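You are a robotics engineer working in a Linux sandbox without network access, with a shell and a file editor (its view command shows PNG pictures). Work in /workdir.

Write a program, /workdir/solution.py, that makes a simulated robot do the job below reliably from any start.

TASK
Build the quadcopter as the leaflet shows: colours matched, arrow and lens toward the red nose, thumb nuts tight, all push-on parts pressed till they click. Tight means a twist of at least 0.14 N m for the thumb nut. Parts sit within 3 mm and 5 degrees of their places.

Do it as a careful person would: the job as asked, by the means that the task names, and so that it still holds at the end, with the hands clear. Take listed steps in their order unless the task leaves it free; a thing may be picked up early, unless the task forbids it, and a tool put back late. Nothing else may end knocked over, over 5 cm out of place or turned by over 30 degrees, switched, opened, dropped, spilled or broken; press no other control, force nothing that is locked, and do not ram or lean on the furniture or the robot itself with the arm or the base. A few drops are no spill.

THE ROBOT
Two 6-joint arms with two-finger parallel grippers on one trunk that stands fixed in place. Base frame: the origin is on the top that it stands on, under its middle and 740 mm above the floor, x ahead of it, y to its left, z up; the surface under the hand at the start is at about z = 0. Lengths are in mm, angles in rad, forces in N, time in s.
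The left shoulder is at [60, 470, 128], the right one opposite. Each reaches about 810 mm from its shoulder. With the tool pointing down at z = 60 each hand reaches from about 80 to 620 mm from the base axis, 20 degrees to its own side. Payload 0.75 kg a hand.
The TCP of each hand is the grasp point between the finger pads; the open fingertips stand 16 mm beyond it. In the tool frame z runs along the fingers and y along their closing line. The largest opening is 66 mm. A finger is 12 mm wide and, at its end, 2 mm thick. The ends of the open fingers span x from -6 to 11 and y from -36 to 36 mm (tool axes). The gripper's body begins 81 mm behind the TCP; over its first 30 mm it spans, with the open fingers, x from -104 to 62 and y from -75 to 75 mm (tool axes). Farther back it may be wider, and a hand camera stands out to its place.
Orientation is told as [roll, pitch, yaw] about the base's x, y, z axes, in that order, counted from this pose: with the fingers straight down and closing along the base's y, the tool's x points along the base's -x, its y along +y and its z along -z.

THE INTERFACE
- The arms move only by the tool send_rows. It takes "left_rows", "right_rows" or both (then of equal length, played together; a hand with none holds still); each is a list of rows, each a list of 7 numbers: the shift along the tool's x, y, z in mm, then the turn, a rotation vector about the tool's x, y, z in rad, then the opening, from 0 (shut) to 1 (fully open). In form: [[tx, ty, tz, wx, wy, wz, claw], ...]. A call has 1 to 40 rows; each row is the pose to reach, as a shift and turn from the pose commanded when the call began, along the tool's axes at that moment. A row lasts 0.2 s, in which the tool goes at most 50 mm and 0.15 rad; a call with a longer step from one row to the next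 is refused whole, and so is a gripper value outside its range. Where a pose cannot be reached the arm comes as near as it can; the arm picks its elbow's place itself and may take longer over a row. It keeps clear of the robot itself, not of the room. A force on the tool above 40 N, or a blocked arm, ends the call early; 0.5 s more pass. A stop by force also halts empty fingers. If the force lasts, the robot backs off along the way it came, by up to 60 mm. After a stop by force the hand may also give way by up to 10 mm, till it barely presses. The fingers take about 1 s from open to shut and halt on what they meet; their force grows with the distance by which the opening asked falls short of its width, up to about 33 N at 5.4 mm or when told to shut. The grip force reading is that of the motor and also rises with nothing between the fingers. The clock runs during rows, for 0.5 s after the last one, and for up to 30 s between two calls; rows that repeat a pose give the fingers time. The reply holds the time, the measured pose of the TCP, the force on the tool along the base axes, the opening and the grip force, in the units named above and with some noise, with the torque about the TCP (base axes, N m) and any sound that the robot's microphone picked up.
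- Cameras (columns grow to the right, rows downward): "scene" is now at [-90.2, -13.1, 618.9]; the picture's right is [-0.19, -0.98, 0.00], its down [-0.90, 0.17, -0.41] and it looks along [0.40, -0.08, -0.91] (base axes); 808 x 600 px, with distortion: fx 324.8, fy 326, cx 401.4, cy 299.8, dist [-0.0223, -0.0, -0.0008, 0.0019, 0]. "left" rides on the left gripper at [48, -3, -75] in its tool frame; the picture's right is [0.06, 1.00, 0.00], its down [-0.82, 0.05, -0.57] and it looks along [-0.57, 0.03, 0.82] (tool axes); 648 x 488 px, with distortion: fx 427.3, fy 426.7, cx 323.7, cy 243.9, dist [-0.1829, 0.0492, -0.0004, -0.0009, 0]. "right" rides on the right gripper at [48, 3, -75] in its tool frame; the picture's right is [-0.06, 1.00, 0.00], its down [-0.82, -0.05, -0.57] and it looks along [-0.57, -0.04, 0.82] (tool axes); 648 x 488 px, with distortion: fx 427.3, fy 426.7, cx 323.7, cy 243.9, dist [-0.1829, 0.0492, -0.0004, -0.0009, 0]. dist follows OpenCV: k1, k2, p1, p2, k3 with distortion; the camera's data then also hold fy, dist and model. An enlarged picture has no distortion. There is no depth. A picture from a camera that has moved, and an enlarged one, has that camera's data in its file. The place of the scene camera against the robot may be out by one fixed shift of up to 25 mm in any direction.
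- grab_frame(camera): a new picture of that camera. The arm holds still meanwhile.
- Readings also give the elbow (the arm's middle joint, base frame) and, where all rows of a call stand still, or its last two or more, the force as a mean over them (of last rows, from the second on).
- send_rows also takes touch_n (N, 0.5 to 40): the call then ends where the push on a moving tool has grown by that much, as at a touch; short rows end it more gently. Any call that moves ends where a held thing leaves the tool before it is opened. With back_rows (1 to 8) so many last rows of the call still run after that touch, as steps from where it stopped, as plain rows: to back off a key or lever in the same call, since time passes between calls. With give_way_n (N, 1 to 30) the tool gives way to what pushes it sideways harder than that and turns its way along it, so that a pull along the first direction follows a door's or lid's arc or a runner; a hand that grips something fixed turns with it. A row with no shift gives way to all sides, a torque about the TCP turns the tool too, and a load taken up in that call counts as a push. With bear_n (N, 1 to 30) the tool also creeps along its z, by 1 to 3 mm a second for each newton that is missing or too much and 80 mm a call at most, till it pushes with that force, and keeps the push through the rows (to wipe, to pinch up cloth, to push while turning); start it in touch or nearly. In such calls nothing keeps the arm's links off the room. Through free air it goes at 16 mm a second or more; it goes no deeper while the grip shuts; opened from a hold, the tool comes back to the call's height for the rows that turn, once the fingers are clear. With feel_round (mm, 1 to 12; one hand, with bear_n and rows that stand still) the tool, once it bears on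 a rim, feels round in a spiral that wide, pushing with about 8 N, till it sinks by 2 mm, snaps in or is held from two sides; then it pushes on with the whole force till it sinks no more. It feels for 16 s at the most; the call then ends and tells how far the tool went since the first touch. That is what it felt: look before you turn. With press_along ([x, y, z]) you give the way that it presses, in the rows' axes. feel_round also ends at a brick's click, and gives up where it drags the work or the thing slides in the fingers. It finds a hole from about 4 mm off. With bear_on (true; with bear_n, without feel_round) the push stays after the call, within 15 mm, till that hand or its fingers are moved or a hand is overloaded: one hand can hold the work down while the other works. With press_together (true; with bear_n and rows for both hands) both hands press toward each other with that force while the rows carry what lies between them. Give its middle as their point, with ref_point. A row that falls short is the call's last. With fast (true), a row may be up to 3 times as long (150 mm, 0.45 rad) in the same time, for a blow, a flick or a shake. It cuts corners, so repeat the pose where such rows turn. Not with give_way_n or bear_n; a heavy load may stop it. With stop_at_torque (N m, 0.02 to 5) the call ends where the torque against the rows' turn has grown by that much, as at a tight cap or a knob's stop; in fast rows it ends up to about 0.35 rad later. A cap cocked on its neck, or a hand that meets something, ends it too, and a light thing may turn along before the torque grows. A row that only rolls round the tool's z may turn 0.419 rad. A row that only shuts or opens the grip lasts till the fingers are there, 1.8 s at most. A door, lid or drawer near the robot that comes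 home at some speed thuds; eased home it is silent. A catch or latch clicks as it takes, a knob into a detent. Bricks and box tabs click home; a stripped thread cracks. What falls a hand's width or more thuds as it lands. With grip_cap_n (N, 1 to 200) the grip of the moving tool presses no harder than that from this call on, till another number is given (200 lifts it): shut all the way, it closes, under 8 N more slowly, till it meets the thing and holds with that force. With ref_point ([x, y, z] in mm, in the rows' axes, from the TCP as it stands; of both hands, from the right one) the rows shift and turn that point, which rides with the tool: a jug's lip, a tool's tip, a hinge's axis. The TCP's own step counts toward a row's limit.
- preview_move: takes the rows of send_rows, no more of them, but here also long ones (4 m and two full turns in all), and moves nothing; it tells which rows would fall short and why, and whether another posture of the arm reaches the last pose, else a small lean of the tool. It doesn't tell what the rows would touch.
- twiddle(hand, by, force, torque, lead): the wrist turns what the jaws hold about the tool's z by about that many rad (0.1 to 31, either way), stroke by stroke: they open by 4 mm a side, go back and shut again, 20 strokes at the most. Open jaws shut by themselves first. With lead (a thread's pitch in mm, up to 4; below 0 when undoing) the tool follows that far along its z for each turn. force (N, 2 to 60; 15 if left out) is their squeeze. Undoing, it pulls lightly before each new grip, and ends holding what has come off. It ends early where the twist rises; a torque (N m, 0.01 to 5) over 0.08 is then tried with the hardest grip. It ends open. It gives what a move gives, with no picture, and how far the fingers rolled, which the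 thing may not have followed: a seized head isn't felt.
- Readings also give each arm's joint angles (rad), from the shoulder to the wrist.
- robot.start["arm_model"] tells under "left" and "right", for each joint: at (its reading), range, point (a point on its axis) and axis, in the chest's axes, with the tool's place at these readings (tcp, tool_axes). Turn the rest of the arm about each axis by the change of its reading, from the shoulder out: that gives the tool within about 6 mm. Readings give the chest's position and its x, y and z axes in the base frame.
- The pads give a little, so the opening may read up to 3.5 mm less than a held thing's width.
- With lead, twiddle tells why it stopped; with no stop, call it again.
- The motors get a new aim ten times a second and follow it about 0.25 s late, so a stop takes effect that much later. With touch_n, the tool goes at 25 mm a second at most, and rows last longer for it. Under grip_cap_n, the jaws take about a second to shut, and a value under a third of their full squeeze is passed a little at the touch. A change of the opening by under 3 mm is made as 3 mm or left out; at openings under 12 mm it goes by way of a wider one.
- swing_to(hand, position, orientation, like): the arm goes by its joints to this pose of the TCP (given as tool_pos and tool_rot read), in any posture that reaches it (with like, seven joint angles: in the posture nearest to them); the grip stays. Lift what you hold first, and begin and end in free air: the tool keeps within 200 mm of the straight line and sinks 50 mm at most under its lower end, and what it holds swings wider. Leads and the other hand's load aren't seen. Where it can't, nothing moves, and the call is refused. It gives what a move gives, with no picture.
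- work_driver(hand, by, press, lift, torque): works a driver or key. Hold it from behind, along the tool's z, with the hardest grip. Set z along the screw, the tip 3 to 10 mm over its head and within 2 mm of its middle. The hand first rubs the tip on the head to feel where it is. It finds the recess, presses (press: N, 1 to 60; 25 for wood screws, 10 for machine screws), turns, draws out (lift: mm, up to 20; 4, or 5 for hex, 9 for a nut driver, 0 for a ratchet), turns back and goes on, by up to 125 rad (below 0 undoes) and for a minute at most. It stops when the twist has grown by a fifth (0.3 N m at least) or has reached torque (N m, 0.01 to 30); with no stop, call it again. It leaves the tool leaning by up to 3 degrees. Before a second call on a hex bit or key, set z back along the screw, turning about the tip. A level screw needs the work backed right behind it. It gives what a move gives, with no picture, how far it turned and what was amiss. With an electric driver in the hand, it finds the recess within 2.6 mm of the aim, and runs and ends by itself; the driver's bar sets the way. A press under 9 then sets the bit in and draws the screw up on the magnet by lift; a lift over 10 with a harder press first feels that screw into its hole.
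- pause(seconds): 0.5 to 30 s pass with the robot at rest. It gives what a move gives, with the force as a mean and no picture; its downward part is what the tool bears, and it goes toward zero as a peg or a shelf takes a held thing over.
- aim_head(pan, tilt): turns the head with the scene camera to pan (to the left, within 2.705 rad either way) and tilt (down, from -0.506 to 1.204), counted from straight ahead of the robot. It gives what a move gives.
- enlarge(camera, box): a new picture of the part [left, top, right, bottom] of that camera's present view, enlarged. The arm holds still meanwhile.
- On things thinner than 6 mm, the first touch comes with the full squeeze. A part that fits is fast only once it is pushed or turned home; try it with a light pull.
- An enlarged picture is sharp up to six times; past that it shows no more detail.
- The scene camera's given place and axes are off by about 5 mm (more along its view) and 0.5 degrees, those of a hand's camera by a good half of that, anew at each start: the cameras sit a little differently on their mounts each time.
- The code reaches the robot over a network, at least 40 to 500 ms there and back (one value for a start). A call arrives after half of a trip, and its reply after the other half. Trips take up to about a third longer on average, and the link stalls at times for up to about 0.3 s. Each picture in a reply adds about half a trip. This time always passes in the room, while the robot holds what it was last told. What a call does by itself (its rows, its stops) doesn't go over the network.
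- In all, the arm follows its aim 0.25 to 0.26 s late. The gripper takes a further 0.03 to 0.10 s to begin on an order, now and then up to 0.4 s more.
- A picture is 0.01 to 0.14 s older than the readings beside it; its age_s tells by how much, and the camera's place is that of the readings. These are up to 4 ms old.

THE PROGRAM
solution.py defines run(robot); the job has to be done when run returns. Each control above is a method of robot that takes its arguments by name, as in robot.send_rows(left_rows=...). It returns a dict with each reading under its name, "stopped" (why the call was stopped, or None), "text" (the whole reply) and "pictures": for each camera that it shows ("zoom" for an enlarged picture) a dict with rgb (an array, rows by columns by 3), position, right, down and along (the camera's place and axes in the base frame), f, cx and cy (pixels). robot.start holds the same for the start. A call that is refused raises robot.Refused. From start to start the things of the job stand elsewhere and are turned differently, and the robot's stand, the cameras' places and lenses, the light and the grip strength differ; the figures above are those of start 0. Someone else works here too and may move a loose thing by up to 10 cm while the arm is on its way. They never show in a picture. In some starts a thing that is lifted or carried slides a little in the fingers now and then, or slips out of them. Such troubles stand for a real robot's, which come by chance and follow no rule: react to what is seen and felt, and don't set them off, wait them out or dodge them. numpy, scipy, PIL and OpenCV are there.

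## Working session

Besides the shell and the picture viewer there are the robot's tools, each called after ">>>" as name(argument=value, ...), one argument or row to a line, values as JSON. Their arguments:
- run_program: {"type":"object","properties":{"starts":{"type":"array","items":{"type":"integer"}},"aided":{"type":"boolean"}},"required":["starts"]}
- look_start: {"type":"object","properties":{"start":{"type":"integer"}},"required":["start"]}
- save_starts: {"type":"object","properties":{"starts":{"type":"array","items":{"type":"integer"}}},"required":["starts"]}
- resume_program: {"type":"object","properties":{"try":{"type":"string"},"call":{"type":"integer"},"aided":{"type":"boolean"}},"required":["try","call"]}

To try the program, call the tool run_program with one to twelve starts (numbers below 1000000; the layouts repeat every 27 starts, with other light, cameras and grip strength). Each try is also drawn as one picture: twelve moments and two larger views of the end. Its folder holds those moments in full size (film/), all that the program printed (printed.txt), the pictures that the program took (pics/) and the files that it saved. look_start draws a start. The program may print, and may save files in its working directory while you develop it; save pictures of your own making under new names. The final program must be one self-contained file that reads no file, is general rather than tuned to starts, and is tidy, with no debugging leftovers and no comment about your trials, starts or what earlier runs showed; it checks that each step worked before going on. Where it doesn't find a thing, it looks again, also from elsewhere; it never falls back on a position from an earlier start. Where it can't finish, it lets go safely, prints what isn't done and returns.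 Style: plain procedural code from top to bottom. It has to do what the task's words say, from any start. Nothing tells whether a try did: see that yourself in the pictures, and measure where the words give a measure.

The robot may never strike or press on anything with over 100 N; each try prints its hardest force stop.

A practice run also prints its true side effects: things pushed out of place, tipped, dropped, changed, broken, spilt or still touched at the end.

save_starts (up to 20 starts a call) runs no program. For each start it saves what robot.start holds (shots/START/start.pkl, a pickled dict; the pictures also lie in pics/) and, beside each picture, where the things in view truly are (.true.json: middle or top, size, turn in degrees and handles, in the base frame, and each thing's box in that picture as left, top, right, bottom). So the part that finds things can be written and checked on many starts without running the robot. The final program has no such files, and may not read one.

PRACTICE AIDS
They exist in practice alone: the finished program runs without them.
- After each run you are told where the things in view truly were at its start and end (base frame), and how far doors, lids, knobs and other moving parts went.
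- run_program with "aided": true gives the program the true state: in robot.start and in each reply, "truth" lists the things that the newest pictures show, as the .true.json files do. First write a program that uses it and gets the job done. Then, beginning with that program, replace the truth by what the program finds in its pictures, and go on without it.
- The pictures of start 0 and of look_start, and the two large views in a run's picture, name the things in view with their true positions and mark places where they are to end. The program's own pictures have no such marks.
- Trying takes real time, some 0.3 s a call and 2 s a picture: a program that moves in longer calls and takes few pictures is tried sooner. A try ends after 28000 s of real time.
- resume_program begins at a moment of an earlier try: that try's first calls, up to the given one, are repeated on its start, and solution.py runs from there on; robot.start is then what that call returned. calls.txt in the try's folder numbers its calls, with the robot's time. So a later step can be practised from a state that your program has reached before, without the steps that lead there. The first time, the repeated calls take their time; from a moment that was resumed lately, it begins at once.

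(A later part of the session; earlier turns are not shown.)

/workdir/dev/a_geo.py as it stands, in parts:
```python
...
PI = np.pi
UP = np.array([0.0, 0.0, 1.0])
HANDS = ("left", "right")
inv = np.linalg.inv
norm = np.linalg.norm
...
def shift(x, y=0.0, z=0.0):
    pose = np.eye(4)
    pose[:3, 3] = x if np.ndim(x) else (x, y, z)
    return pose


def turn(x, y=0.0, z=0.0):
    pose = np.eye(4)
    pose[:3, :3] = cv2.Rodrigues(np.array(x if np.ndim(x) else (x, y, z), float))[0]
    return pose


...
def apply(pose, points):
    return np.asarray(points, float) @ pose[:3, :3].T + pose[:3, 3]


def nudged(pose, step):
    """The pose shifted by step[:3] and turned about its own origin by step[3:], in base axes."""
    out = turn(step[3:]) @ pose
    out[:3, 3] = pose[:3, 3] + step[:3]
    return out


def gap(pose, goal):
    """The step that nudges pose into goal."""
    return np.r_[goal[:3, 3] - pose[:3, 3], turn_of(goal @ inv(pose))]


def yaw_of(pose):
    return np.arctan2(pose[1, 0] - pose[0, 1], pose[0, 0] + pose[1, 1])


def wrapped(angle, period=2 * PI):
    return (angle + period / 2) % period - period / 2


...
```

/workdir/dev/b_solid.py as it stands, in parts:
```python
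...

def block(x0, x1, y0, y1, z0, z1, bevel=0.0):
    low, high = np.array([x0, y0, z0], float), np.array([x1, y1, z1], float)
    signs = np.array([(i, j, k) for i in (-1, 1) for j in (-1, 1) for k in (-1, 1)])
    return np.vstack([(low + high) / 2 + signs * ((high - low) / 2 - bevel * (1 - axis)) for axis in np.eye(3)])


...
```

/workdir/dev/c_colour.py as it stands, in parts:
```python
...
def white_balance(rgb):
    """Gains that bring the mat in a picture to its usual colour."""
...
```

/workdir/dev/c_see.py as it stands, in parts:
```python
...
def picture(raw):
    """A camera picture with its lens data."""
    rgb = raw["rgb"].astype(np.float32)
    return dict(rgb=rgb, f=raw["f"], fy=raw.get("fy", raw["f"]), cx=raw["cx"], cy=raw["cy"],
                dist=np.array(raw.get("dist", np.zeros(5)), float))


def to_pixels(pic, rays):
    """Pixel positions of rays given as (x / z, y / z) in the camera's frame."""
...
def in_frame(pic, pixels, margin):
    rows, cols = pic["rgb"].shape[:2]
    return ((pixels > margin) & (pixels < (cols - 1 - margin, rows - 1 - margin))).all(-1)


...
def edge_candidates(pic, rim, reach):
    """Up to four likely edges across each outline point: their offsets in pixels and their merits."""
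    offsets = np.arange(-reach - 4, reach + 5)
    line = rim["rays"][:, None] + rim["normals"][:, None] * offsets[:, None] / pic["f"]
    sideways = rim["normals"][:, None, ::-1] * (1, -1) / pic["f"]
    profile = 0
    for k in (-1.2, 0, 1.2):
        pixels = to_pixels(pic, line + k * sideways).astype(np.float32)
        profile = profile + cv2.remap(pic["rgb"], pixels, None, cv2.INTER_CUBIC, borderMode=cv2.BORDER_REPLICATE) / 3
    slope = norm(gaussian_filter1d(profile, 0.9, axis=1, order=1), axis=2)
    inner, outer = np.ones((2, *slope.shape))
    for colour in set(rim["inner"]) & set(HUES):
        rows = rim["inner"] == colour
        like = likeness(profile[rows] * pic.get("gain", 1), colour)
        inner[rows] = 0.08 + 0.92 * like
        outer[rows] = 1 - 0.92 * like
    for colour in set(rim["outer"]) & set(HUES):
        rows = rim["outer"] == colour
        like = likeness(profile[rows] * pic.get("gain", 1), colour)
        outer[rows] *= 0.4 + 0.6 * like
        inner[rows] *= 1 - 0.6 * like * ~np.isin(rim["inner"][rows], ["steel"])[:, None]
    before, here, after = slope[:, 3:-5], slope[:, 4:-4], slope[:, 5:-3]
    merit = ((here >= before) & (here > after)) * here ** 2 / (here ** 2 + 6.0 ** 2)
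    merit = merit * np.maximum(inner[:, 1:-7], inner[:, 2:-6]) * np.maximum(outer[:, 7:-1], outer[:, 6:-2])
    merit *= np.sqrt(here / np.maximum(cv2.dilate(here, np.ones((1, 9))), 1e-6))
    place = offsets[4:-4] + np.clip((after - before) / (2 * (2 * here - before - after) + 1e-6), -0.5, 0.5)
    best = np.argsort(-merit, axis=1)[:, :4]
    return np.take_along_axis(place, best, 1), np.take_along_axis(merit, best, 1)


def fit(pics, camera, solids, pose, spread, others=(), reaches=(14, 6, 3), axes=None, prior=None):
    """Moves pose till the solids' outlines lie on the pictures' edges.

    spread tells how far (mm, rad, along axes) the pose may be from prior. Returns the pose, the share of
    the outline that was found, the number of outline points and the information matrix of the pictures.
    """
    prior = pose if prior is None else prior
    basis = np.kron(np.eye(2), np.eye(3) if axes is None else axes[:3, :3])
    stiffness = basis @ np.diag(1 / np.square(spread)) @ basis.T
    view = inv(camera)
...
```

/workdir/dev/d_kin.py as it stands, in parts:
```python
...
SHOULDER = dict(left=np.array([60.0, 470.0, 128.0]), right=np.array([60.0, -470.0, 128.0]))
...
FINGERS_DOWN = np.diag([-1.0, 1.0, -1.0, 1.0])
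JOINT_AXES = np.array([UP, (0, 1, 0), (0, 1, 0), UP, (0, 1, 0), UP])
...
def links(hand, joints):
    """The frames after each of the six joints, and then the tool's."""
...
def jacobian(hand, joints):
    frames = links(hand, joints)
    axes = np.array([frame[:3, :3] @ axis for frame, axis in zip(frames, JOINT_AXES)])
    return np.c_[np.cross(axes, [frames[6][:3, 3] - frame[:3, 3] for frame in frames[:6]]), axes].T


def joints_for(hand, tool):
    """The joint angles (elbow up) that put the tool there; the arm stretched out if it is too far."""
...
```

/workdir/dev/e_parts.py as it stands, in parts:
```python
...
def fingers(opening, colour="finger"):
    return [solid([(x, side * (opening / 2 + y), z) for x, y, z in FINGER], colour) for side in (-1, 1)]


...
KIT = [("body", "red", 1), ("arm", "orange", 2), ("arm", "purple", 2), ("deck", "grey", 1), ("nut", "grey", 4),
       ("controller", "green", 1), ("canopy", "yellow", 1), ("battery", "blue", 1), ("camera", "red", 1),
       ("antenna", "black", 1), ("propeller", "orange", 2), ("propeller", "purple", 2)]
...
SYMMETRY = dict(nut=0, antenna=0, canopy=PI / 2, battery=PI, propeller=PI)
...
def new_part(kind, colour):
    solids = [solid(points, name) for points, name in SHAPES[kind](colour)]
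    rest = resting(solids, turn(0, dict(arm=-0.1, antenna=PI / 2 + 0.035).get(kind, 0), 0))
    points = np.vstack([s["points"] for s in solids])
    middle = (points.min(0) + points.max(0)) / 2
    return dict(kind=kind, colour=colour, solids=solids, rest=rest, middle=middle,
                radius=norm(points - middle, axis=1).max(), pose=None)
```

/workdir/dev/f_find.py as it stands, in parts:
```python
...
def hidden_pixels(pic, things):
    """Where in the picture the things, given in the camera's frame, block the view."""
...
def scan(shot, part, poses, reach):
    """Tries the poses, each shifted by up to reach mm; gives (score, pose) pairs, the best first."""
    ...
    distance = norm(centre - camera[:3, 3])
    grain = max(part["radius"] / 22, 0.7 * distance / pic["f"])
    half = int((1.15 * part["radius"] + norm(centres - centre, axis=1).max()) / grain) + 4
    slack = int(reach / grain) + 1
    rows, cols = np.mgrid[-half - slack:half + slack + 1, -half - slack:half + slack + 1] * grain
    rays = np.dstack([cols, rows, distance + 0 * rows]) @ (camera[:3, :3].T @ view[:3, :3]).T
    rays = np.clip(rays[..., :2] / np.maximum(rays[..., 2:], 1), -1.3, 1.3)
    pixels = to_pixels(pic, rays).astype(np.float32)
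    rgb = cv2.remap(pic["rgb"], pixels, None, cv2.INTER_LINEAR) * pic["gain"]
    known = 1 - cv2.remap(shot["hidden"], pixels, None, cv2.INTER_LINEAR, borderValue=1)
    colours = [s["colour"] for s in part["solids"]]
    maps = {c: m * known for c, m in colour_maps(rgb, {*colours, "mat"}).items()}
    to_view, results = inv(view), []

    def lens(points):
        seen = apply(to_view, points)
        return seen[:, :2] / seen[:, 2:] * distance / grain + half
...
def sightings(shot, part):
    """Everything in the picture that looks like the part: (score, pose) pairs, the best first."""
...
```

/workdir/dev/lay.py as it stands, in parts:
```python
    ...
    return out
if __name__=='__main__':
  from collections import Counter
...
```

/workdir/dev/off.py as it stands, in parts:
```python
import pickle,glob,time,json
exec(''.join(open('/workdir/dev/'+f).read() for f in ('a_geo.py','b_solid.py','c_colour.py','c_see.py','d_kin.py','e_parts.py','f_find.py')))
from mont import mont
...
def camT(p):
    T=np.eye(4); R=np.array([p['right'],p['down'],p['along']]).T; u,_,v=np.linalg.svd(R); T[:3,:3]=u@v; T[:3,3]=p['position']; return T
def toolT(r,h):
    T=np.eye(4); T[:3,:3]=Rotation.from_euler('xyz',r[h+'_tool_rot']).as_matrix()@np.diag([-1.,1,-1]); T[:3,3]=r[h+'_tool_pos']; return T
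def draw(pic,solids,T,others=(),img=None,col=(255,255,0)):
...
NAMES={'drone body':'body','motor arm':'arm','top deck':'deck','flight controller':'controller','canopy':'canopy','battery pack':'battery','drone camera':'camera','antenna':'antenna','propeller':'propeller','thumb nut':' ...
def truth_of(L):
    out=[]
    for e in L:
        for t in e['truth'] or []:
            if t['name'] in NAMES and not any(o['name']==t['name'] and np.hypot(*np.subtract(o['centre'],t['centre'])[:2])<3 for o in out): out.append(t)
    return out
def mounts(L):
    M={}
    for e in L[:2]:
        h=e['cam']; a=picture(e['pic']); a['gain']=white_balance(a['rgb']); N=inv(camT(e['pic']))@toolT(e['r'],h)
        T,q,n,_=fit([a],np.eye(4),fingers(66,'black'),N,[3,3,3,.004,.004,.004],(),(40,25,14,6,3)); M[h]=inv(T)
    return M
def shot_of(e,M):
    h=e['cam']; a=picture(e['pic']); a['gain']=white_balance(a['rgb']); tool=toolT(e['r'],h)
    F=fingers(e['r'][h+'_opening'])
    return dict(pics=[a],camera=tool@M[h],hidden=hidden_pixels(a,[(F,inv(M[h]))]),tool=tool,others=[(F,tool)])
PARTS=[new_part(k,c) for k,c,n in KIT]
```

View /tmp/m.png

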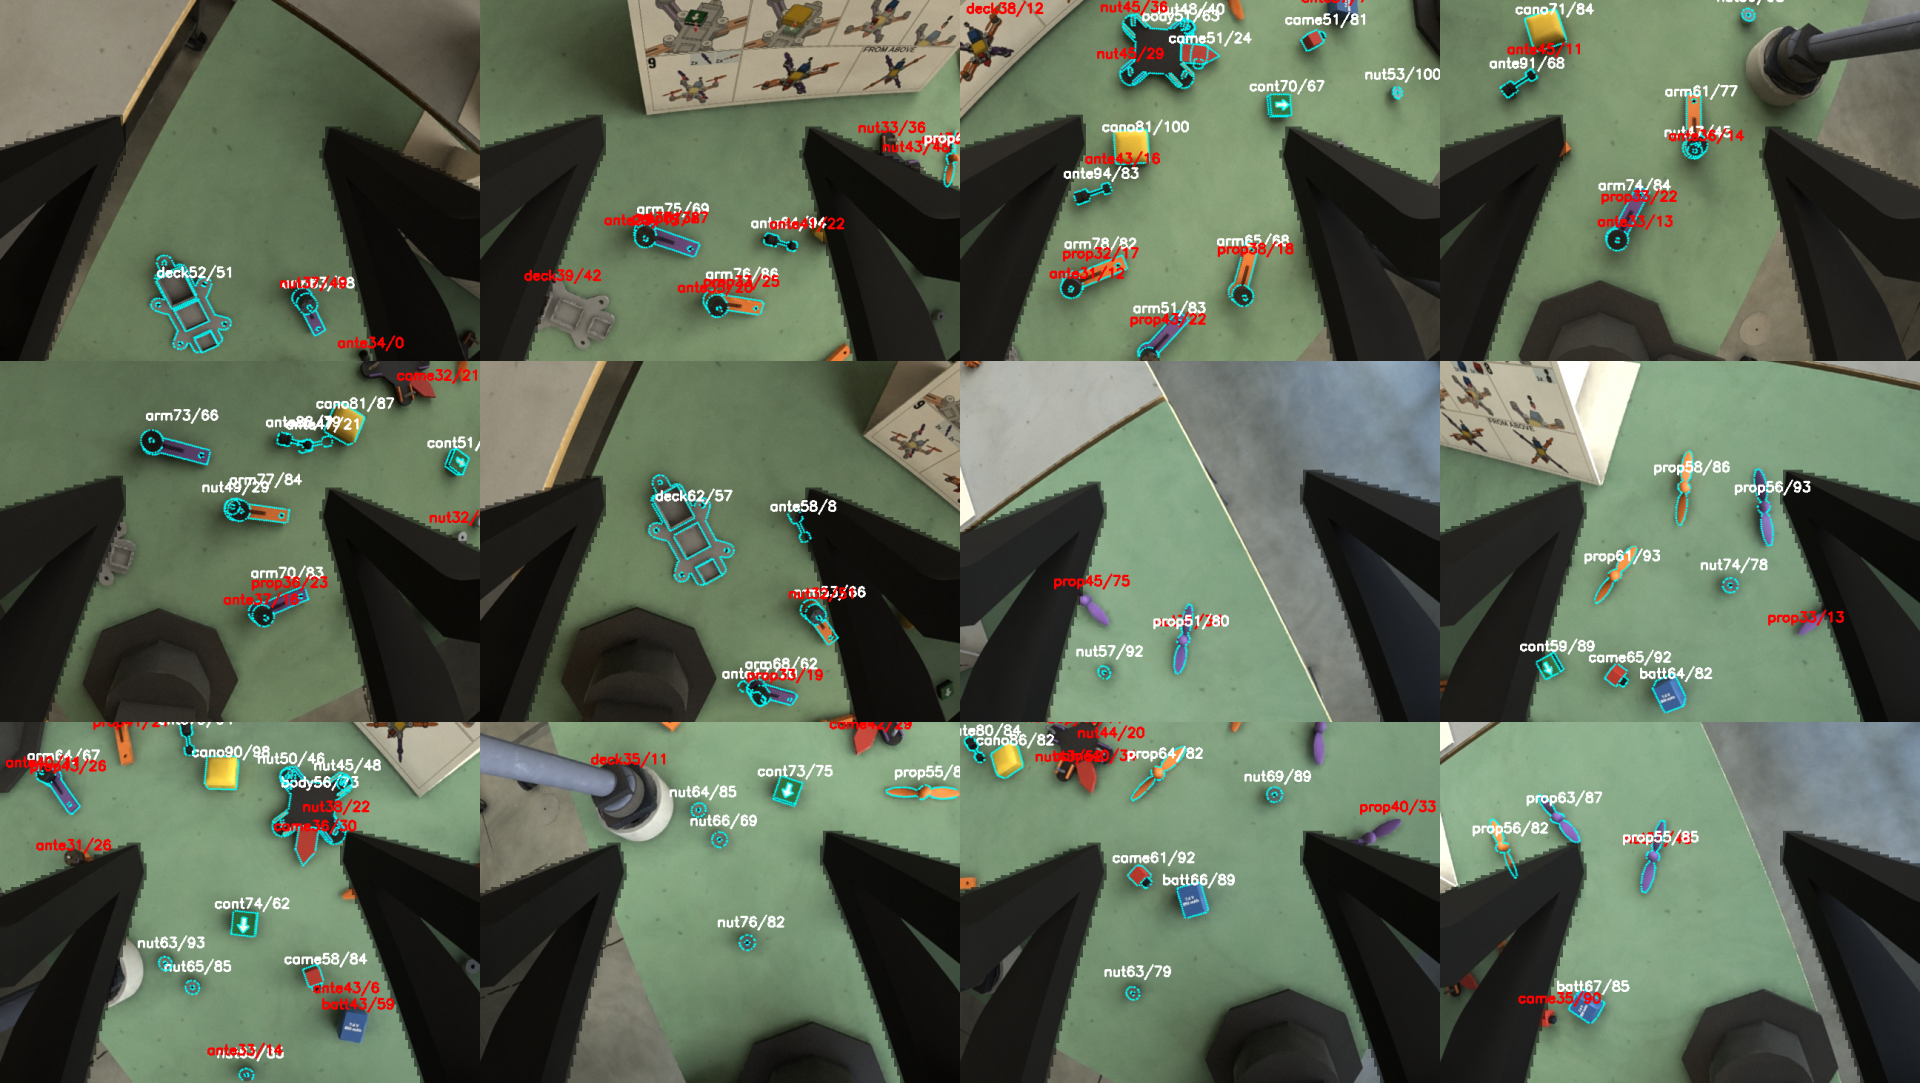

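```bash
cd /workdir/dev; cat > det2.py <<'E'
from off import *
import sys
def work(f):
    L=pickle.load(open(f,'rb')); M=mounts(L); out=[]
    for e in L[2:]:
        s=shot_of(e,M); D=[]
        for p in PARTS:
            for sc,T in sightings(s,p):
                if sc<.3: continue
                T,q,n,I=fit(s['pics'],s['camera'],p['solids'],T,[15,15,15,.1,.1,.2],s['others'],(10,5,3,3))
                D.append((p['kind'],p['colour'],sc,q,n,T,I))
        out.append(dict(cam=e['cam'],tag=e['tag'],tool=s['tool'],cmd=e['cmd'],D=D,camera=s['camera']))
    pickle.dump((out,truth_of(L)),open(f.replace('log.pkl','det.pkl'),'wb'))
if __name__=='__main__':
    from multiprocessing import Pool
    cv2.setNumThreads(1)
    Pool(2).map(work,sorted(glob.glob(sys.argv[1])))
E
export OMP_NUM_THREADS=1 OPENBLAS_NUM_THREADS=1; time python det2.py '../runs/012*/log.pkl'
cat > cal1.py <<'E'
from off import *
PK={p['kind']:p for p in PARTS}
def skew(v): return np.array([[0,-v[2],v[1]],[v[2],0,-v[0]],[-v[1],v[0],0]])
def lever(d): A=np.eye(6); A[:3,3:]=-skew(d); return A
def true_tools(f):
    out,TR=pickle.load(open(f,'rb')); res=[]
    for o in out:
        obs=[]
        for k,c,sc,q,n,T,I in o['D']:
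            if sc*q<.33: continue
            m=apply(T,PK[k]['middle']); c=[t for t in TR if NAMES[t['name']]==k and norm(m[:2]-t['centre'][:2])<45]
            if len(c)!=1: continue
            yaw=np.radians(c[0]['yaw'])-PI/2*(k in('body','deck','controller','battery','camera'))
            yf=yaw_of(T@inv(PK[k]['rest'])) if k!='nut' else 0
            per=SYMMETRY.get(k,2*PI) if k!='antenna' else 2*PI
            if per==0: yaw=yaw_of(T)
            else:
                d=wrapped(yaw-yf,per)
                if abs(d)>.25: print('yaw?',f,k,o['tag'],round(sc,2),round(q,2),round(d,2)); continue
                yaw=yf+d
            P=shift(*c[0]['centre'][:2])@turn(0,0,yaw)@PK[k]['rest']
            los=apply(T,PK[k]['middle'])-o['camera'][:3,3]
            N=np.diag(np.square([.5,.5,.3,.01,.01,.008])); N[:3,:3]+=np.outer(los,los)*.008**2
            if k=='antenna': N[3:,3:]+=np.outer(T[:3,2],T[:3,2])
            obs.append((k,T,P,np.linalg.solve(np.eye(6)+I@N,I)))
        tool=o['tool']; S=np.diag(1/np.square([30,30,30,.2,.2,.2])); H=S
        for it in range(8):
            H=S.copy(); b=S@gap(tool,o['tool']); rs=[]
            for k,T,P,W in obs:
                Tn=tool@inv(o['tool'])@T; r=gap(Tn,P); A=lever(Tn[:3,3]-tool[:3,3]); x=r@W@r; u=1 if it<3 else 1/(1+x/12)
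                H+=u*A.T@W@A; b+=u*A.T@W@r; rs.append((k,r,x))
            tool=nudged(tool,np.linalg.solve(H,b))
        if len(obs)>=1: res.append(dict(h=o['cam'],tag=o['tag'],read=o['tool'],true=tool,H=H,cmd=o['cmd'],rs=rs))
    return res
if __name__=='__main__':
    A={f:true_tools(f) for f in sorted(glob.glob('../runs/*/det.pkl'))}
    pickle.dump(A,open('cal.pkl','wb'))
    for r in A['../runs/012_start1/det.pkl']:
        print(r['h'][0],r['tag'][0],len(r['rs']),gap(r['read'],r['true'])*[1,1,1,57,57,57],np.sqrt(np.diag(inv(r['H'])))*[1,1,1,57,57,57],np.round(np.median([x for _,_,x in r['rs']]),1))
    for k in PK:
        R=np.array([x for v in A.values() for r in v for kk,x,c in r['rs'] if kk==k and r['tag']=='low' and len(r['rs'])>2])
        if len(R): print(k,len(R),np.median(R,0)*[1,1,1,57,57,57],1.5*np.median(abs(R),0)*[1,1,1,57,57,57])
E
python cal1.py
```

```text
yaw? ../runs/012_start0/det.pkl camera survey 0.57 0.61 -3.09
yaw? ../runs/012_start0/det.pkl camera survey 0.64 0.65 -3.11
yaw? ../runs/012_start3/det.pkl camera survey 0.58 0.57 -3.11
yaw? ../runs/012_start4/det.pkl camera low 0.67 0.59 3.14
yaw? ../runs/012_start7/det.pkl camera survey 0.59 0.6 1.57
l s 1 [ 6.18 -5.32  3.97 -0.63  2.51  0.76] [5.09 4.84 6.43 0.82 0.98 0.62] 0.0
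l s 4 [-0.72 -0.44 -1.02  0.29  2.16  1.12] [2.78 1.75 2.56 0.28 0.49 0.14] 5.1
l s 7 [ 0.96  5.8  -2.21  1.34  1.39  1.44] [2.53 1.46 0.93 0.22 0.42 0.08] 3.2
l s 5 [ 8.18  4.51 -1.55  2.12  1.99  1.46] [2.65 2.69 1.75 0.46 0.43 0.11] 2.5
l s 5 [ 2.84 -1.35 -0.52  1.37  2.74  1.66] [2.84 2.31 1.48 0.41 0.46 0.15] 3.5
l s 2 [ 7.36 -4.75 -3.59 -0.62  3.4   1.4 ] [4.35 3.23 3.35 0.57 0.78 0.15] 1.7
l l 5 [-0.51 -0.95  1.73  0.75  2.62  1.77] [0.85 0.85 1.35 0.21 0.17 0.14] 3.4
l l 3 [1.6  3.27 0.52 1.42 2.18 1.84] [1.14 0.96 1.16 0.36 0.48 0.25] 3.3
l l 2 [4.89 6.78 2.15 1.64 1.37 1.59] [1.33 1.02 1.21 0.34 0.59 0.19] 1.2
l l 2 [4.36 6.4  1.09 1.86 1.31 1.45] [1.64 1.46 1.15 0.66 0.84 0.34] 1.1
l l 1 [1.63 3.87 1.   0.16 2.5  1.4 ] [1.78 1.51 1.38 0.78 0.91 0.57] 0.0
l l 1 [-4.14 -3.14  3.04  1.42  1.21 -0.35] [2.8  2.84 3.12 0.86 0.88 0.88] 0.0
r s 2 [ 3.96 -5.18  1.36  2.2  -2.12 -0.53] [7.51 7.92 7.01 1.44 1.18 0.38] 1.7
r s 6 [-1.66  7.81  6.43  2.26 -1.05 -0.1 ] [2.34 2.26 1.23 0.37 0.37 0.09] 3.2
r s 8 [-7.07  4.9   3.86  3.25  0.83 -0.27] [1.79 1.3  0.9  0.21 0.29 0.07] 3.1
r s 3 [-12.03   2.39   3.88   3.28   1.81   0.18] [4.91 5.67 3.81 1.01 0.78 0.25] 0.9
r s 6 [-7.28  6.44  5.72  3.17 -0.92  0.18] [3.55 0.91 1.69 0.16 0.57 0.09] 5.1
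r s 4 [-1.72 -0.35  5.2   2.02 -3.21  0.09] [2.57 3.85 3.2  0.69 0.34 0.18] 5.5
r l 6 [-0.48  3.59  0.12  2.72 -1.94 -1.39] [0.74 0.56 0.73 0.16 0.18 0.1 ] 4.3
r l 3 [-2.31  6.67 -0.92  3.51  0.09 -1.52] [1.24 0.92 1.8  0.28 0.48 0.18] 6.0
r l 3 [-7.19  6.35  0.61  3.15  1.36 -1.27] [1.48 1.04 1.75 0.33 0.39 0.26] 2.1
r l 3 [-5.86  7.31 -0.22  2.77  0.85 -1.6 ] [0.7  1.16 0.96 0.53 0.23 0.17] 2.0
r l 2 [-3.03  7.75  0.18  2.86 -1.32 -1.9 ] [1.74 2.02 2.45 0.5  0.62 0.41] 6.1
r l 2 [-0.85  2.57  0.35  3.35 -1.09 -1.2 ] [1.4  1.29 1.02 0.59 0.71 0.3 ] 3.7
body 6 [ 0.04 -0.25 -1.02  0.11  0.17 -0.11] [0.26 0.63 1.52 0.39 0.67 0.42]
arm 38 [ 0.12 -0.23  1.15 -0.43 -0.   -0.02] [0.71 1.33 1.73 0.68 0.54 0.25]
deck 2 [-0.16  0.22  0.01 -0.05 -0.08 -0.33] [0.23 0.59 0.15 0.18 0.21 0.49]
nut 38 [ 0.05 -0.17  2.45 -0.09 -0.3  -1.34] [1.77 3.83 5.36 1.17 0.95 2.02]
controller 16 [ 0.08  0.06  1.45 -0.06 -0.28  0.13] [1.21 1.77 2.18 0.57 0.43 0.47]
canopy 25 [-0.08  0.03  0.11  0.23  0.03 -0.04] [0.59 0.87 0.84 0.55 0.55 0.57]
battery 9 [-0.16 -0.24  0.52 -0.4   0.26 -0.2 ] [0.91 1.29 1.16 0.8  1.5  0.58]
camera 7 [ 0.2   0.14  0.59 -0.1   0.49 -0.6 ] [1.06 0.72 0.88 0.92 0.76 2.4 ]
antenna 14 [-0.16  0.16  1.07  0.75 -0.16  0.21] [0.74 1.43 1.67 1.79 1.15 0.52]
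propeller 43 [ 0.08  0.15  1.21 -0.01 -0.15  0.07] [0.83 1.41 2.52 1.07 1.41 0.59]
real	0m53.720s
user	1m45.805s
sys	0m0.215s
```

```bash
cd /workdir/dev; cat > cal2.py <<'E'
from cal1 import *
A=pickle.load(open('cal.pkl','rb'))
def torques(h,q):
    F=links(h,q); ms=[(1,(F[1][:3,3]+F[2][:3,3])/2,.8),(2,(F[2][:3,3]+F[3][:3,3])/2,.7),(4,apply(F[4],(0,0,80)),.9)]
    return np.array([sum(m*9.81*np.cross(p-F[j][:3,3],-UP)@(F[j][:3,:3]@JOINT_AXES[j])/1000 for k,p,m in ms if k>=j or (j==3 and k==4)) for j in range(6)])
def basis(r,model):
    h=r['h']; q=joints_for(h,r['read']); J=jacobian(h,q); cols=[J]; sg=[.03]*6; t=torques(h,q)
    if 'base' in model: cols.append(lever(r['read'][:3,3]-SHOULDER[h])[:,:5]); sg+=[3,3,3,.01,.01]
    if 'sag' in model: cols.append(J[:,[1,2]]*t[[1,2]]); sg+=[.005,.005]
    if 'wsag' in model: cols.append(J[:,[3,4]]*t[[3,4]]); sg+=[.03,.03]
    if 'sign' in model: cols.append(J[:,[1,4]]*np.tanh(t[[1,4]]/.03)); sg+=[.01,.01]
    if 'gain' in model: cols.append(J*(q-[0,0,1.5,0,1.3,0])); sg+=[.01]*6
    if 'tool' in model: cols.append(np.kron(np.eye(2),r['read'][:3,:3])[:,:5]); sg+=[1,1,1,.005,.005]
    if 'ecc' in model: cols+=[J*np.sin(q),J*np.cos(q)]; sg+=[.01]*12
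    if 'lag' in model: cols.append(J*(joints_for(h,r['cmd'])-q)); sg+=[.5]*6
    return np.hstack(cols),np.array(sg)
def solve(model,show=False):
    tot=0;ev=0;n=0;TH=[]
    for f,R in A.items():
        for h in HANDS:
            rs=[r for r in R if r['h']==h and len(r['rs'])>=2]
            B=[basis(r,model) for r in rs]; S=np.diag(1/B[0][1]**2); H=S.copy(); b=0
            for r,(G,_) in zip(rs,B): H=H+G.T@r['H']@G; b=b+G.T@r['H']@gap(r['read'],r['true'])
            th=np.linalg.solve(H,b); TH.append(th)
            x=sum((e:=gap(r['read'],r['true'])-G@th)@r['H']@e for r,(G,_) in zip(rs,B))
            tot+=x; n+=6*len(rs); ev+=x+th@S@th+np.linalg.slogdet(H)[1]-np.linalg.slogdet(S)[1]
            if show: print(f[-18:-8],h[0],round(x/6/len(rs),1),th[:6]*57.3,th[6:]/B[0][1][6:])
    print(model,round(tot/n,2),round(ev))
if __name__=='__main__':
  for m in ('','base','sag','sag wsag','sign','gain','tool','ecc','lag','base sag','base sag wsag','base sag wsag tool','base sag wsag gain','base sag wsag ecc','base sag wsag sign','base sag wsag lag'): solve(m.split())
  solve('base sag wsag'.split(),True)
E
python cal2.py | grep -v yaw
```

```text
[] 9.76 7988
['base'] 1.82 2331
['sag'] 8.86 7449
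['sag', 'wsag'] 5.97 5981
['sign'] 9.25 7678
['gain'] 5.31 5044
['tool'] 8.19 7035
['ecc'] 4.83 4828
['lag'] 5.16 4940
['base', 'sag'] 1.32 2079
['base', 'sag', 'wsag'] 1.28 2104
['base', 'sag', 'wsag', 'tool'] 0.9 1956
['base', 'sag', 'wsag', 'gain'] 1.14 2214
['base', 'sag', 'wsag', 'ecc'] 1.03 2223
['base', 'sag', 'wsag', 'sign'] 1.26 2126
['base', 'sag', 'wsag', 'lag'] 1.07 2282
012_start0 l 0.7 [-0.31  0.42 -0.72  1.26  0.5  -0.39] [ 0.44 -0.64  1.12  0.65  0.24 -0.15  0.48  0.76  0.15]
012_start0 r 1.3 [-0.01  0.49 -0.56  0.04  1.59 -1.94] [ 2.11  0.11  0.61 -0.14 -0.24 -0.08  0.7  -0.54  0.15]
012_start1 l 1.0 [ 0.07 -0.03 -0.2  -0.01  2.55 -1.69] [ 2.27 -0.39  0.41  0.3   0.52 -0.12 -0.09  0.46 -0.09]
012_start1 r 1.3 [-0.9   0.1  -1.    2.65 -2.35 -0.27] [-2.9  -0.82 -0.13 -0.14 -0.25 -0.07  0.87 -1.65 -0.22]
012_start2 l 1.1 [ 0.95 -0.44 -0.38 -3.47  1.92 -0.14] [2.51 0.65 1.2  0.4  0.74 0.05 0.5  0.47 0.29]
012_start2 r 2.1 [ 0.45 -0.09 -0.63 -1.4  -0.37 -0.09] [-0.36  0.52  0.05 -0.17  0.34 -0.14  0.77  0.41 -0.15]
012_start3 l 1.0 [ 1.12  0.58 -0.31 -3.1  -0.4  -0.16] [ 0.    0.24  0.93 -0.21 -1.   -0.08  0.69  0.19  0.02]
012_start3 r 1.5 [ 0.27  0.73 -1.11 -0.72 -0.85 -1.85] [-0.9   0.05  0.39  0.24 -0.67 -0.19  1.21  1.22 -0.02]
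012_start4 l 1.2 [ 0.25  0.02 -0.81 -0.15  0.12  0.23] [ 0.33 -0.78  1.15  0.54 -0.   -0.08  1.11  1.5   0.26]
012_start4 r 0.9 [-0.52 -0.49 -1.08  1.76 -1.98 -1.27] [-1.82 -0.77  0.2   0.25  0.89 -0.07  1.34  0.59 -0.02]
012_start7 l 1.6 [ 0.51 -0.41 -1.37 -1.75  0.04 -0.18] [ 0.18  0.3   0.6  -0.16  1.16 -0.06  1.39 -0.09  0.07]
012_start7 r 1.6 [ 0.67  0.73 -1.16 -2.02 -0.55 -0.09] [-0.34  0.48  0.43 -0.31 -0.83 -0.23  1.28 -0.89 -0.15]
['base', 'sag', 'wsag'] 1.28 2104
```

```bash
cd /workdir/dev; cat >> d_kin.py <<'E'
def lever(offset):
    """Carries a small shift and turn over to a point at this offset."""
    matrix = np.eye(6)
    matrix[:3, 3:] = np.cross(offset, np.eye(3))
    return matrix


def weight_levers(hand, joints):
    """The levers (in 100 mm) by which the hand's weight turns each joint."""
    return -(lever(-120 * links(hand, joints)[6][:3, 2]) @ jacobian(hand, joints))[2] / 100


E
cat > cal3.py <<'E'
from cal1 import *
import cal1
A=pickle.load(open('cal.pkl','rb'))
def basis(r):
    h=r['h']; q=joints_for(h,r['read']); J=jacobian(h,q); t=weight_levers(h,q)
    return np.c_[J,J[:,1:5]*t[1:5],np.kron(np.eye(2),r['read'][:3,:3])[:,:5],lever(r['read'][:3,3]-SHOULDER[h])[:,:5]]
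mu=np.zeros(20); sg=np.array([.03]*6+[.005,.005,.02,.02]+[1,1,1,.005,.005]+[4,4,3,.01,.01])
D=[]
for f,R in A.items():
    for h in HANDS:
        H=0;b=0
        for r in R:
            if r['h']==h and len(r['rs'])>=2: G=basis(r); H=H+G.T@r['H']@G; b=b+G.T@r['H']@gap(r['read'],r['true'])
        D.append((H,b))
for it in range(60):
    S=np.diag(1/sg**2); C=[inv(H+S) for H,b in D]; T=np.array([c@(b+S@mu) for c,(H,b) in zip(C,D)])
    mu=T.mean(0); sg=np.sqrt(T.var(0)+np.mean([np.diag(c) for c in C],0))
np.set_printoptions(precision=4); print(mu);print(sg)
E
python -c "
import numpy as np
exec(open('a_geo.py').read()+open('d_kin.py').read())
print(lever(np.array([1.,2,3]))@[0,0,0,0,0,1], np.cross([0,0,1],[1,2,3]), weight_levers('right',np.array([0,.5,1.2,0,1.4,0])))"; python cal3.py
```

```text
[-2.  1.  0.  0.  0.  1.] [-2  1  0] [-0.          4.96913599  3.00825896 -0.          0.03326453 -0.        ]
[ 0.0033  0.0028  0.0005 -0.0092 -0.0022 -0.0116 -0.0004  0.0009  0.0232  0.0016 -0.6634  0.158  -0.3976 -0.0005 -0.0007  0.4138 -0.1906  1.3021 -0.0002 -0.0004]
[0.01   0.0058 0.0012 0.0319 0.0243 0.013  0.0004 0.0004 0.0468 0.0011 0.0506 0.0662 1.1979 0.0016 0.0011 4.6646 1.6548 0.7053 0.0021 0.0063]
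```

```bash
cd /workdir/dev; cat > g_map.py <<'E'
# ---------------------------------------------------------------- the map

# An arm's error terms, with their usual values and spreads: six joint offsets, the sag of four joints,
# the fingers' place on the wrist, the stand's place, and a remainder that holds near one posture only.
ERROR_USUAL = np.r_[0, 0.003, 0, 0, 0, 0, 0, 0.001, 0.02, 0, -0.6, 0, -0.4, 0, 0, 0, 0, 1.3, 0, 0, np.zeros(6)]
ERROR_SPREAD = np.r_[0.012, 0.008, 0.006, 0.035, 0.028, 0.02, 0.001, 0.001, 0.04, 0.005,
                     0.4, 0.3, 1.2, 0.003, 0.003, 5, 2.5, 1.2, 0.003, 0.007, [0.6] * 3, [0.003] * 3]
TERMS = dict(left=np.arange(26), right=np.arange(26, 52))


def tool_reading(w, hand):
    pose = shift(w["reply"][hand + "_tool_pos"])
    pose[:3, :3] = Rotation.from_euler("xyz", w["reply"][hand + "_tool_rot"]).as_matrix()
    return pose @ FINGERS_DOWN


def joint_reading(w, hand):
    return joints_for(hand, tool_reading(w, hand))


def fading(w, hand, joints):
    return np.exp(-norm((joints - w["looked"][hand]) * (1, 1, 1, 1, 1, 0.3)) / 0.7)


def true_tool(w, hand, joints=None):
    """Where the tool truly is when the joints read so."""
    joints = joint_reading(w, hand) if joints is None else joints
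    terms = w["error"][TERMS[hand]]
    sag = np.r_[0, terms[6:10] * weight_levers(hand, joints)[1:5], 0]
    tool = links(hand, joints + terms[:6] + sag)[6] @ nudged(np.eye(4), np.r_[terms[10:15], 0])
    stand = lever(tool[:3, 3] - SHOULDER[hand])[:, :5]
    return nudged(tool, stand @ terms[15:20] + fading(w, hand, joints) * terms[20:])


def error_slopes(hand, joints):
    """How the true tool pose changes with each error term."""
    slopes, tool = jacobian(hand, joints), links(hand, joints)[6]
    return np.c_[slopes, (slopes * weight_levers(hand, joints))[:, 1:5], np.kron(np.eye(2), tool[:3, :3])[:, :5],
                 lever(tool[:3, 3] - SHOULDER[hand])[:, :5], np.eye(6)]


def reading_for(w, hand, tool):
    """What the arm reads when the tool is truly there."""
    reading = tool
    for _ in range(4):
        joints = joints_for(hand, reading)
        reading = tool @ inv(true_tool(w, hand, joints)) @ links(hand, joints)[6]
    return reading


def doubt(w, part, spread):
    """Loosens the map's hold on a part by this spread (mm, rad)."""
    w["cov"][part["slot"], part["slot"]] += np.square(spread)


def put_on_map(w, part, pose, rest=None, spread=(50, 50, 0.15, 0.003, 0.003, 0.5)):
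    """Enters a part as resting on the table about there."""
    part["rest"] = part["upright"] if rest is None else rest
    middle = apply(pose, part["middle"])
    flat = turn(0, 0, yaw_of(pose @ inv(part["rest"]))) @ part["rest"]
    part["pose"] = shift((middle - apply(flat, part["middle"])) * (1, 1, 0)) @ flat
    w["cov"][part["slot"]] = w["cov"][:, part["slot"]] = 0
    doubt(w, part, spread)


def lying(w, *but):
    """The parts known to lie on the table, the drone among them."""
    return [part for part in w["parts"] if part["pose"] is not None and not any(part is other for other in but)]


def surprise(w, shot, part, seen):
    """A sighting's departure from the map, the slopes of that departure, and its covariance."""
    slopes = np.zeros((6, len(w["cov"])))
    slopes[:, part["slot"]] = np.eye(6)
    slopes[:, TERMS[shot["hand"]]] = (-lever(part["pose"][:3, 3] - shot["tool"][:3, 3])
                                      @ error_slopes(shot["hand"], shot["joints"]))
    return gap(part["pose"], seen), slopes, slopes @ w["cov"] @ slopes.T


def learn(w, shot, part, seen, information):
    """Folds a sighting into the map and the arm's error terms, unless it fits neither."""
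    sight = apply(seen, part["middle"]) - shot["camera"][:3, 3]
    noise = np.diag(np.square([0.1] * 3 + [0.002 + 0.1 / part["radius"]] * 3))
    noise[:3, :3] += np.outer(sight, sight) * (0.002 + 0.1 / part["radius"]) ** 2
    miss, slopes, cov = surprise(w, shot, part, seen)
    weight = np.linalg.solve(np.eye(6) + information @ (noise + cov), information)
    if miss @ weight @ miss > 60:
        return False
    gain = w["cov"] @ slopes.T @ weight / max(1, miss @ weight @ miss / 15)
    step = gain @ miss
    w["cov"] = w["cov"] - gain @ slopes @ w["cov"]
    w["cov"] = (w["cov"] + w["cov"].T) / 2
    w["error"] += step[:len(w["error"])]
    for other in lying(w):
        other["pose"] = nudged(other["pose"], step[other["slot"]])
    shot["tool"] = true_tool(w, shot["hand"], shot["joints"])
    shot["camera"] = shot["tool"] @ w["mount"][shot["hand"]]
    return True


# ---------------------------------------------------------------- looking

def camera_pose(raw):
    pose = shift(raw["position"])
    pose[:3, :3] = Rotation.from_matrix(np.array([raw["right"], raw["down"], raw["along"]]).T).as_matrix()
    return pose


def find_mount(w, hand, raw):
    """The camera's true place on the tool, from the fingers in its picture; None if they aren't made out."""
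    given = inv(camera_pose(raw)) @ tool_reading(w, hand)
    tool, quality, _, _ = fit([picture(raw)], np.eye(4), fingers(w["reply"][hand + "_opening"], "black"), given,
                              [3, 3, 3, 0.004, 0.004, 0.004], reaches=(40, 25, 14, 6, 3))
    return inv(tool), quality


def take_shot(w, hand, zoom_on=None, span=45.0):
    """A picture by the hand's camera and, if a point is given, an enlarged one of the span around it."""
    joints = joint_reading(w, hand)
    fade, remainder = fading(w, hand, joints), TERMS[hand][20:]
    w["error"][remainder] *= fade
    w["cov"][remainder] *= fade
    w["cov"][:, remainder] *= fade
    w["cov"][remainder, remainder] += (1.02 - fade ** 2) * ERROR_SPREAD[20:] ** 2
    w["looked"][hand] = joints
    tool = true_tool(w, hand)
    pic = picture(w["robot"].grab_frame(camera=hand)["pictures"][hand])
    jaws = fingers(w["reply"][hand + "_opening"])
    shot = dict(hand=hand, joints=joints, tool=tool, camera=tool @ w["mount"][hand], pics=[pic], jaws=jaws)
    shot["hidden"] = hidden_pixels(pic, [(jaws, inv(w["mount"][hand]))])
    if zoom_on is not None:
        seen = apply(inv(shot["camera"]), zoom_on)
        size = np.array(pic["rgb"].shape[1::-1])
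        half = size * min(0.5, span * pic["f"] / seen[2] / size[1])
        middle = np.clip(to_pixels(pic, seen[:2] / seen[2]), half, size - half)
        box = [int(edge) for edge in (*(middle - half), *(middle + half))]
        shot["pics"].append(dict(picture(w["robot"].enlarge(camera=hand, box=box)["pictures"]["zoom"]), gain=pic["gain"]))
    return shot


def in_the_way(w, shot, part):
    """The things that may hide the part or stand behind it, as (solids, pose) pairs."""
    things = [(shot["jaws"], shot["tool"])]
    held = w["held"][shot["hand"]]
    if held is not None and held is not part:
        things.append((held["solids"], shot["tool"] @ held["grip"]))
    where = shot["tool"][:3, 3] if held is part else (w["body"]["pose"] if part["pose"] is None else part["pose"])[:3, 3]
    return things + [(other["solids"], other["pose"]) for other in lying(w, part)
                     if norm(other["pose"][:2, 3] - where[:2]) < other["radius"] + part["radius"] + 40]


def in_view(shot, point, margin=15):
    seen = apply(inv(shot["camera"]), point)
    if seen[2] < 20 or norm(seen[:2]) > 1.2 * seen[2]:
        return False
    col, row = to_pixels(shot["pics"][0], seen[:2] / seen[2])
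    return in_frame(shot["pics"][0], np.array([col, row]), margin) and not shot["hidden"][int(row), int(col)]


def refine(w, shot, part, pose, reaches=(10, 5, 3)):
    """Fits a part's outline, starting from this pose; gives the pose, the fit's quality and its information."""
    others, spread = in_the_way(w, shot, part), [10, 10, 10, 0.07, 0.07, 0.15]
    found, quality, count, information = fit(shot["pics"][:1], shot["camera"], part["solids"], pose, spread, others, reaches)
    if len(shot["pics"]) > 1:
        found, quality, count, information = fit(shot["pics"], shot["camera"], part["solids"], found, spread, others,
                                                 (6, 4), prior=pose)
    return found, quality * min(1, count / 20), information


def observe(w, shot, part, reach=0.0):
    """Checks that a part lies where the map has it, give or take reach mm, and improves the map by it."""
    pose = part["pose"]
    if reach:
        score, pose = scan(shot, part, [pose], reach)[0]
        if score < 0.25:
            return False
    pose, quality, information = refine(w, shot, part, pose)
    return quality > 0.4 and learn(w, shot, part, pose, information)


def alike(part, other):
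    return (part["kind"], part["colour"]) == (other["kind"], other["colour"])


def nearest_look(part, pose):
    """Of the poses in which the part looks as it does in this one, that nearest to its pose on the map."""
    period = SYMMETRY.get(part["kind"], 2 * PI)
    twist = yaw_of(inv(pose) @ part["pose"])
    return pose @ turn(0, 0, twist - wrapped(twist, period) if period else twist)


def take_stock(w, shot):
    """Enters all that a picture shows of the loose parts into the map."""
    loose = [part for part in w["parts"] if part["place"] == "table"]
    found = []
    for k, part in enumerate(loose):
        if not any(alike(part, other) for other in loose[:k]):
            for score, pose in sightings(shot, part):
                if score > 0.3:
                    pose, quality, _, information = fit(shot["pics"][:1], shot["camera"], part["solids"], pose,
                                                        [15, 15, 15, 0.08, 0.08, 0.2], [(shot["jaws"], shot["tool"])], (10, 5, 3))
                    found.append((score * quality, part, pose, information))
    found = [(merit, part, pose, information) for merit, part, pose, information in found if merit > 0.24
             and not any(rival["radius"] > part["radius"] and worth > 0.6 * merit
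                         and depth_in(rival["solids"], apply(inv(place) @ pose, [part["middle"]])) > -8
                         for worth, rival, place, _ in found)]
    camera, matched = shot["camera"], []
    for merit, sample, pose, information in sorted(found, key=lambda f: (f[1]["kind"] == "nut", -f[0])):
        pose = shot["camera"] @ inv(camera) @ pose
        twins = [part for part in loose if alike(part, sample) and not any(part is other for other in matched)]
        for part in sorted(twins, key=lambda p: 1e9 if p["pose"] is None else norm(p["pose"][:2, 3] - pose[:2, 3])):
            known = part["pose"] is not None and learn(w, shot, part, nearest_look(part, pose), information)
            if not known and (part["pose"] is None or len(twins) == 1 and merit > part["merit"]):
                put_on_map(w, part, pose)
                known = learn(w, shot, part, pose, information)
            if known:
                part["merit"] = max(part["merit"], merit)
                matched.append(part)
                break


E
python - <<'E'
import re
s=open('e_parts.py').read()
s=s.replace('''    return dict(kind=kind, colour=colour, solids=solids, rest=rest, middle=middle,
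                radius=norm(points - middle, axis=1).max(), pose=None)''','''    return dict(kind=kind, colour=colour, solids=solids, upright=rest, rest=rest, middle=middle,
                radius=norm(points - middle, axis=1).max(), place="table", pose=None, merit=0.0)''')
open('e_parts.py','w').write(s)
s=open('b_solid.py').read()
s=s.replace('''def block(''','''def depth_in(solids, points):
    """How deep the deepest of the points lies in the solids; negative: about how far outside."""
    return max(-(points @ s["planes"][:, :3].T + s["planes"][:, 3]).max(1).min() for s in solids)


def block(''')
open('b_solid.py','w').write(s)
s=open('c_see.py').read()
s=s.replace('''    return dict(rgb=rgb, f=raw["f"], fy=raw.get("fy", raw["f"]), cx=raw["cx"], cy=raw["cy"],
                dist=np.array(raw.get("dist", np.zeros(5)), float))''','''    return dict(rgb=rgb, f=raw["f"], fy=raw.get("fy", raw["f"]), cx=raw["cx"], cy=raw["cy"],
                dist=np.array(raw.get("dist", np.zeros(5)), float), gain=white_balance(rgb))''').replace('pic.get("gain", 1)','pic["gain"]')
open('c_see.py','w').write(s)
E
cat > h_world.py <<'E'
def new_world(robot):
    """All that is known at the start."""
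    parts = [new_part(kind, colour) for kind, colour, count in KIT for _ in range(count)]
    for k, part in enumerate(parts):
        part["slot"] = 52 + 6 * k + np.arange(6)
    w = dict(robot=robot, reply=robot.start, parts=parts, body=parts[0], error=np.tile(ERROR_USUAL, 2),
             cov=np.diag(np.r_[ERROR_SPREAD, ERROR_SPREAD, np.zeros(6 * len(parts))] ** 2))
    w["aim"] = {hand: tool_reading(w, hand) for hand in HANDS}
    w["looked"] = {hand: joint_reading(w, hand) for hand in HANDS}
    w["mount"] = {hand: find_mount(w, hand, robot.start["pictures"][hand])[0] for hand in HANDS}
    w["claw"], w["held"] = dict.fromkeys(HANDS, 1.0), dict.fromkeys(HANDS)
    w["drag"] = {hand: np.zeros(6) for hand in HANDS}
    return w


E
sed -i "s/'f_find.py')/'f_find.py','g_map.py','h_world.py')/" off.py
cat > sv1.py <<'E'
from off import *
import sys
class Fake:
    def grab_frame(s,camera): return dict(pictures={camera:s.e['pic']})
def work(f):
    L=pickle.load(open(f,'rb')); R=Fake(); R.start=dict(L[0]['r'],pictures={e['cam']:e['pic'] for e in L[:2]})
    w=new_world(R); TR=truth_of(L); t0=time.time(); out=[f]
    def rep():
        E=[]
        for t in TR:
            c=[apply(p['pose'],p['middle'])[:2]-t['centre'][:2] for p in lying(w) if p['kind']==NAMES[t['name']]]
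            E.append(min(c,key=norm) if c else [99,99])
        out.append(f"lost {[p['kind'] for p in w['parts'] if p['pose'] is None]} err {np.round(norm(E,axis=1)).astype(int)} merit {min((round(p['merit'],2),p['kind']) for p in lying(w))} t {time.time()-t0:.0f}")
    for e in L[2:]:
        if e['tag']=='survey': R.e=e; w['reply']=e['r']; take_stock(w,take_shot(w,e['cam']))
    rep()
    for e in L[2:]:
        if e['tag']=='low':
            R.e=e; w['reply']=e['r']; s=take_shot(w,e['cam']); o=[]
            for p in lying(w):
                if in_view(s,apply(p['pose'],p['middle'])) and norm(p['pose'][:3,3]-s['camera'][:3,3])<330:
                    a=inv(s['camera'])@p['pose']; ok=observe(w,s,p,12); b=inv(s['camera'])@p['pose']
                    o.append(p['kind'][:4]+('%.1f'%norm(a[:3,3]-b[:3,3]) if ok else '-X'))
            out.append(e['cam'][0]+' '+' '.join(o))
    rep()
    return '\n'.join(out[:2]+[' | '.join(out[2:-1])]+out[-1:])
if __name__=='__main__':
    from multiprocessing import Pool
    cv2.setNumThreads(1)
    print('\n'.join(Pool(2).map(work,sorted(glob.glob(sys.argv[1])))))
E
export OMP_NUM_THREADS=1 OPENBLAS_NUM_THREADS=1; python sv1.py '../runs/012*/log.pkl'
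```

```text
../runs/012_start0/log.pkl
lost [] err [4 3 4 4 3 3 4 2 4 5 4 4 5 4 4 3] merit (0.29, 'nut') t 11
l arm1.2 deck0.9 | l deck1.0 nut-X | l body2.3 cano1.1 ante0.8 | l deck1.0 nut-X | l nut2.2 | l deck1.2 | r nut0.2 batt0.2 prop0.7 | r body2.6 nut0.9 cont1.0 cano1.0 | r arm2.1 ante0.4 | r body1.8 nut0.5 cont0.3 cano0.8 | r nut0.7 | r prop1.1
lost [] err [4 3 3 3 2 2 4 3 4 5 4 5 5 5 4 4] merit (0.29, 'nut') t 12
../runs/012_start1/log.pkl
lost [] err [4 4 5 5 6 8 3 4 4 3 6 5 5 6 6 2] merit (0.33, 'deck') t 11
l arm0.7 deck-X | l arm0.5 cano1.3 ante0.1 | l body1.2 cano0.5 came1.2 prop0.7 | l arm0.7 cano0.8 ante0.1 | l arm0.5 | l  | r nut0.7 prop1.0 prop0.6 | r body2.5 prop1.0 | r cano1.9 | r nut0.8 batt-X came0.3 prop0.4 | r nut0.8 prop0.4 prop0.4 | r nut0.7 prop0.8 prop0.4
lost [] err [4 3 4 5 6 7 3 4 3 3 5 4 5 5 5 2] merit (0.33, 'deck') t 11
../runs/012_start2/log.pkl
lost [] err [4 3 3 3 2 3 4 4 5 5 3 4 5 3 4 4 5] merit (0.35, 'deck') t 10
l arm1.2 arm0.8 | l body2.0 arm1.1 ante0.4 | l body1.8 nut0.8 nut0.1 prop1.1 prop0.2 | l arm0.6 arm0.5 | l deck1.9 | l arm0.6 deck0.6 | r nut1.3 nut0.5 batt0.7 came0.2 prop0.9 | r nut0.8 nut0.3 cont0.8 cano0.7 prop0.1 prop0.1 | r body1.7 arm1.5 nut0.3 nut0.3 | r nut0.5 nut0.2 nut0.8 cont0.2 prop0.3 prop0.1 | r nut0.5 cont0.3 prop0.3 | r cont1.3 prop0.8
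lost [] err [4 3 3 3 3 3 4 3 4 5 3 4 5 3 4 4 4] merit (0.35, 'deck') t 10
../runs/012_start3/log.pkl
lost [] err [  2   2   2   2   2   3   3   2   2   2   3   3   2   2 336   2   3   2   2] merit (0.36, 'nut') t 9
l arm1.1 nut-X ante1.1 | l arm1.4 deck1.1 nut0.5 nut-X | l body2.0 nut1.2 nut0.7 cano0.3 | l arm0.9 arm0.6 deck0.9 nut0.5 nut-X | l arm0.6 arm0.2 ante0.8 | l arm0.2 deck0.9 nut-X ante0.4 | r batt0.9 prop0.1 prop0.1 | r nut0.7 nut0.4 cano0.2 | r body1.5 arm1.2 nut0.6 cano0.4 | r nut0.6 nut0.1 cano0.2 prop0.4 | r batt0.9 prop0.4 | r batt0.5 prop0.4
lost [] err [  2   2   2   2   3   3   3   2   2   2   3   3   2   2 336   2   3   2   1] merit (0.36, 'nut') t 10
../runs/012_start4/log.pkl
lost [] err [4 2 3 4 4 4 3 3 3 3 5 2 3 3 3 3] merit (0.31, 'deck') t 9
l arm0.8 | l arm1.9 arm0.2 nut0.3 | l body2.2 arm1.9 nut0.7 cont1.7 prop0.0 | l arm1.2 arm0.6 deck0.8 | l arm0.8 | l  | r cano0.2 batt1.0 came0.0 | r cont0.4 prop0.5 | r arm0.6 arm0.1 nut0.3 nut0.1 prop0.5 | r body2.0 cont0.6 prop0.4 | r cano0.8 came0.1 prop0.4 | r cano0.3
lost [] err [4 2 3 3 4 4 3 4 3 2 5 2 3 3 3 3] merit (0.31, 'deck') t 10
../runs/012_start7/log.pkl
lost [] err [  2   1   1   0   1   1   0   3   2   1   3   3   3   2   2   2   2   3 319] merit (0.32, 'deck') t 9
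l arm0.6 arm0.6 | l arm1.0 arm0.9 cont0.3 ante0.6 | l nut0.3 nut0.8 prop0.3 | l arm0.3 arm0.2 cont0.5 | l arm0.8 deck0.9 nut-X ante0.4 | l arm0.5 arm0.7 deck1.0 ante0.5 | r prop0.8 prop0.5 | r nut0.9 nut1.0 cano0.4 | r body1.6 cont1.3 prop0.1 | r nut0.4 nut0.4 came0.3 prop0.4 | r prop0.6 | r prop1.1
lost [] err [  2   1   1   1   0   1   1   3   2   1   3   2   3   1   2   2   2   2 319] merit (0.32, 'deck') t 10
```

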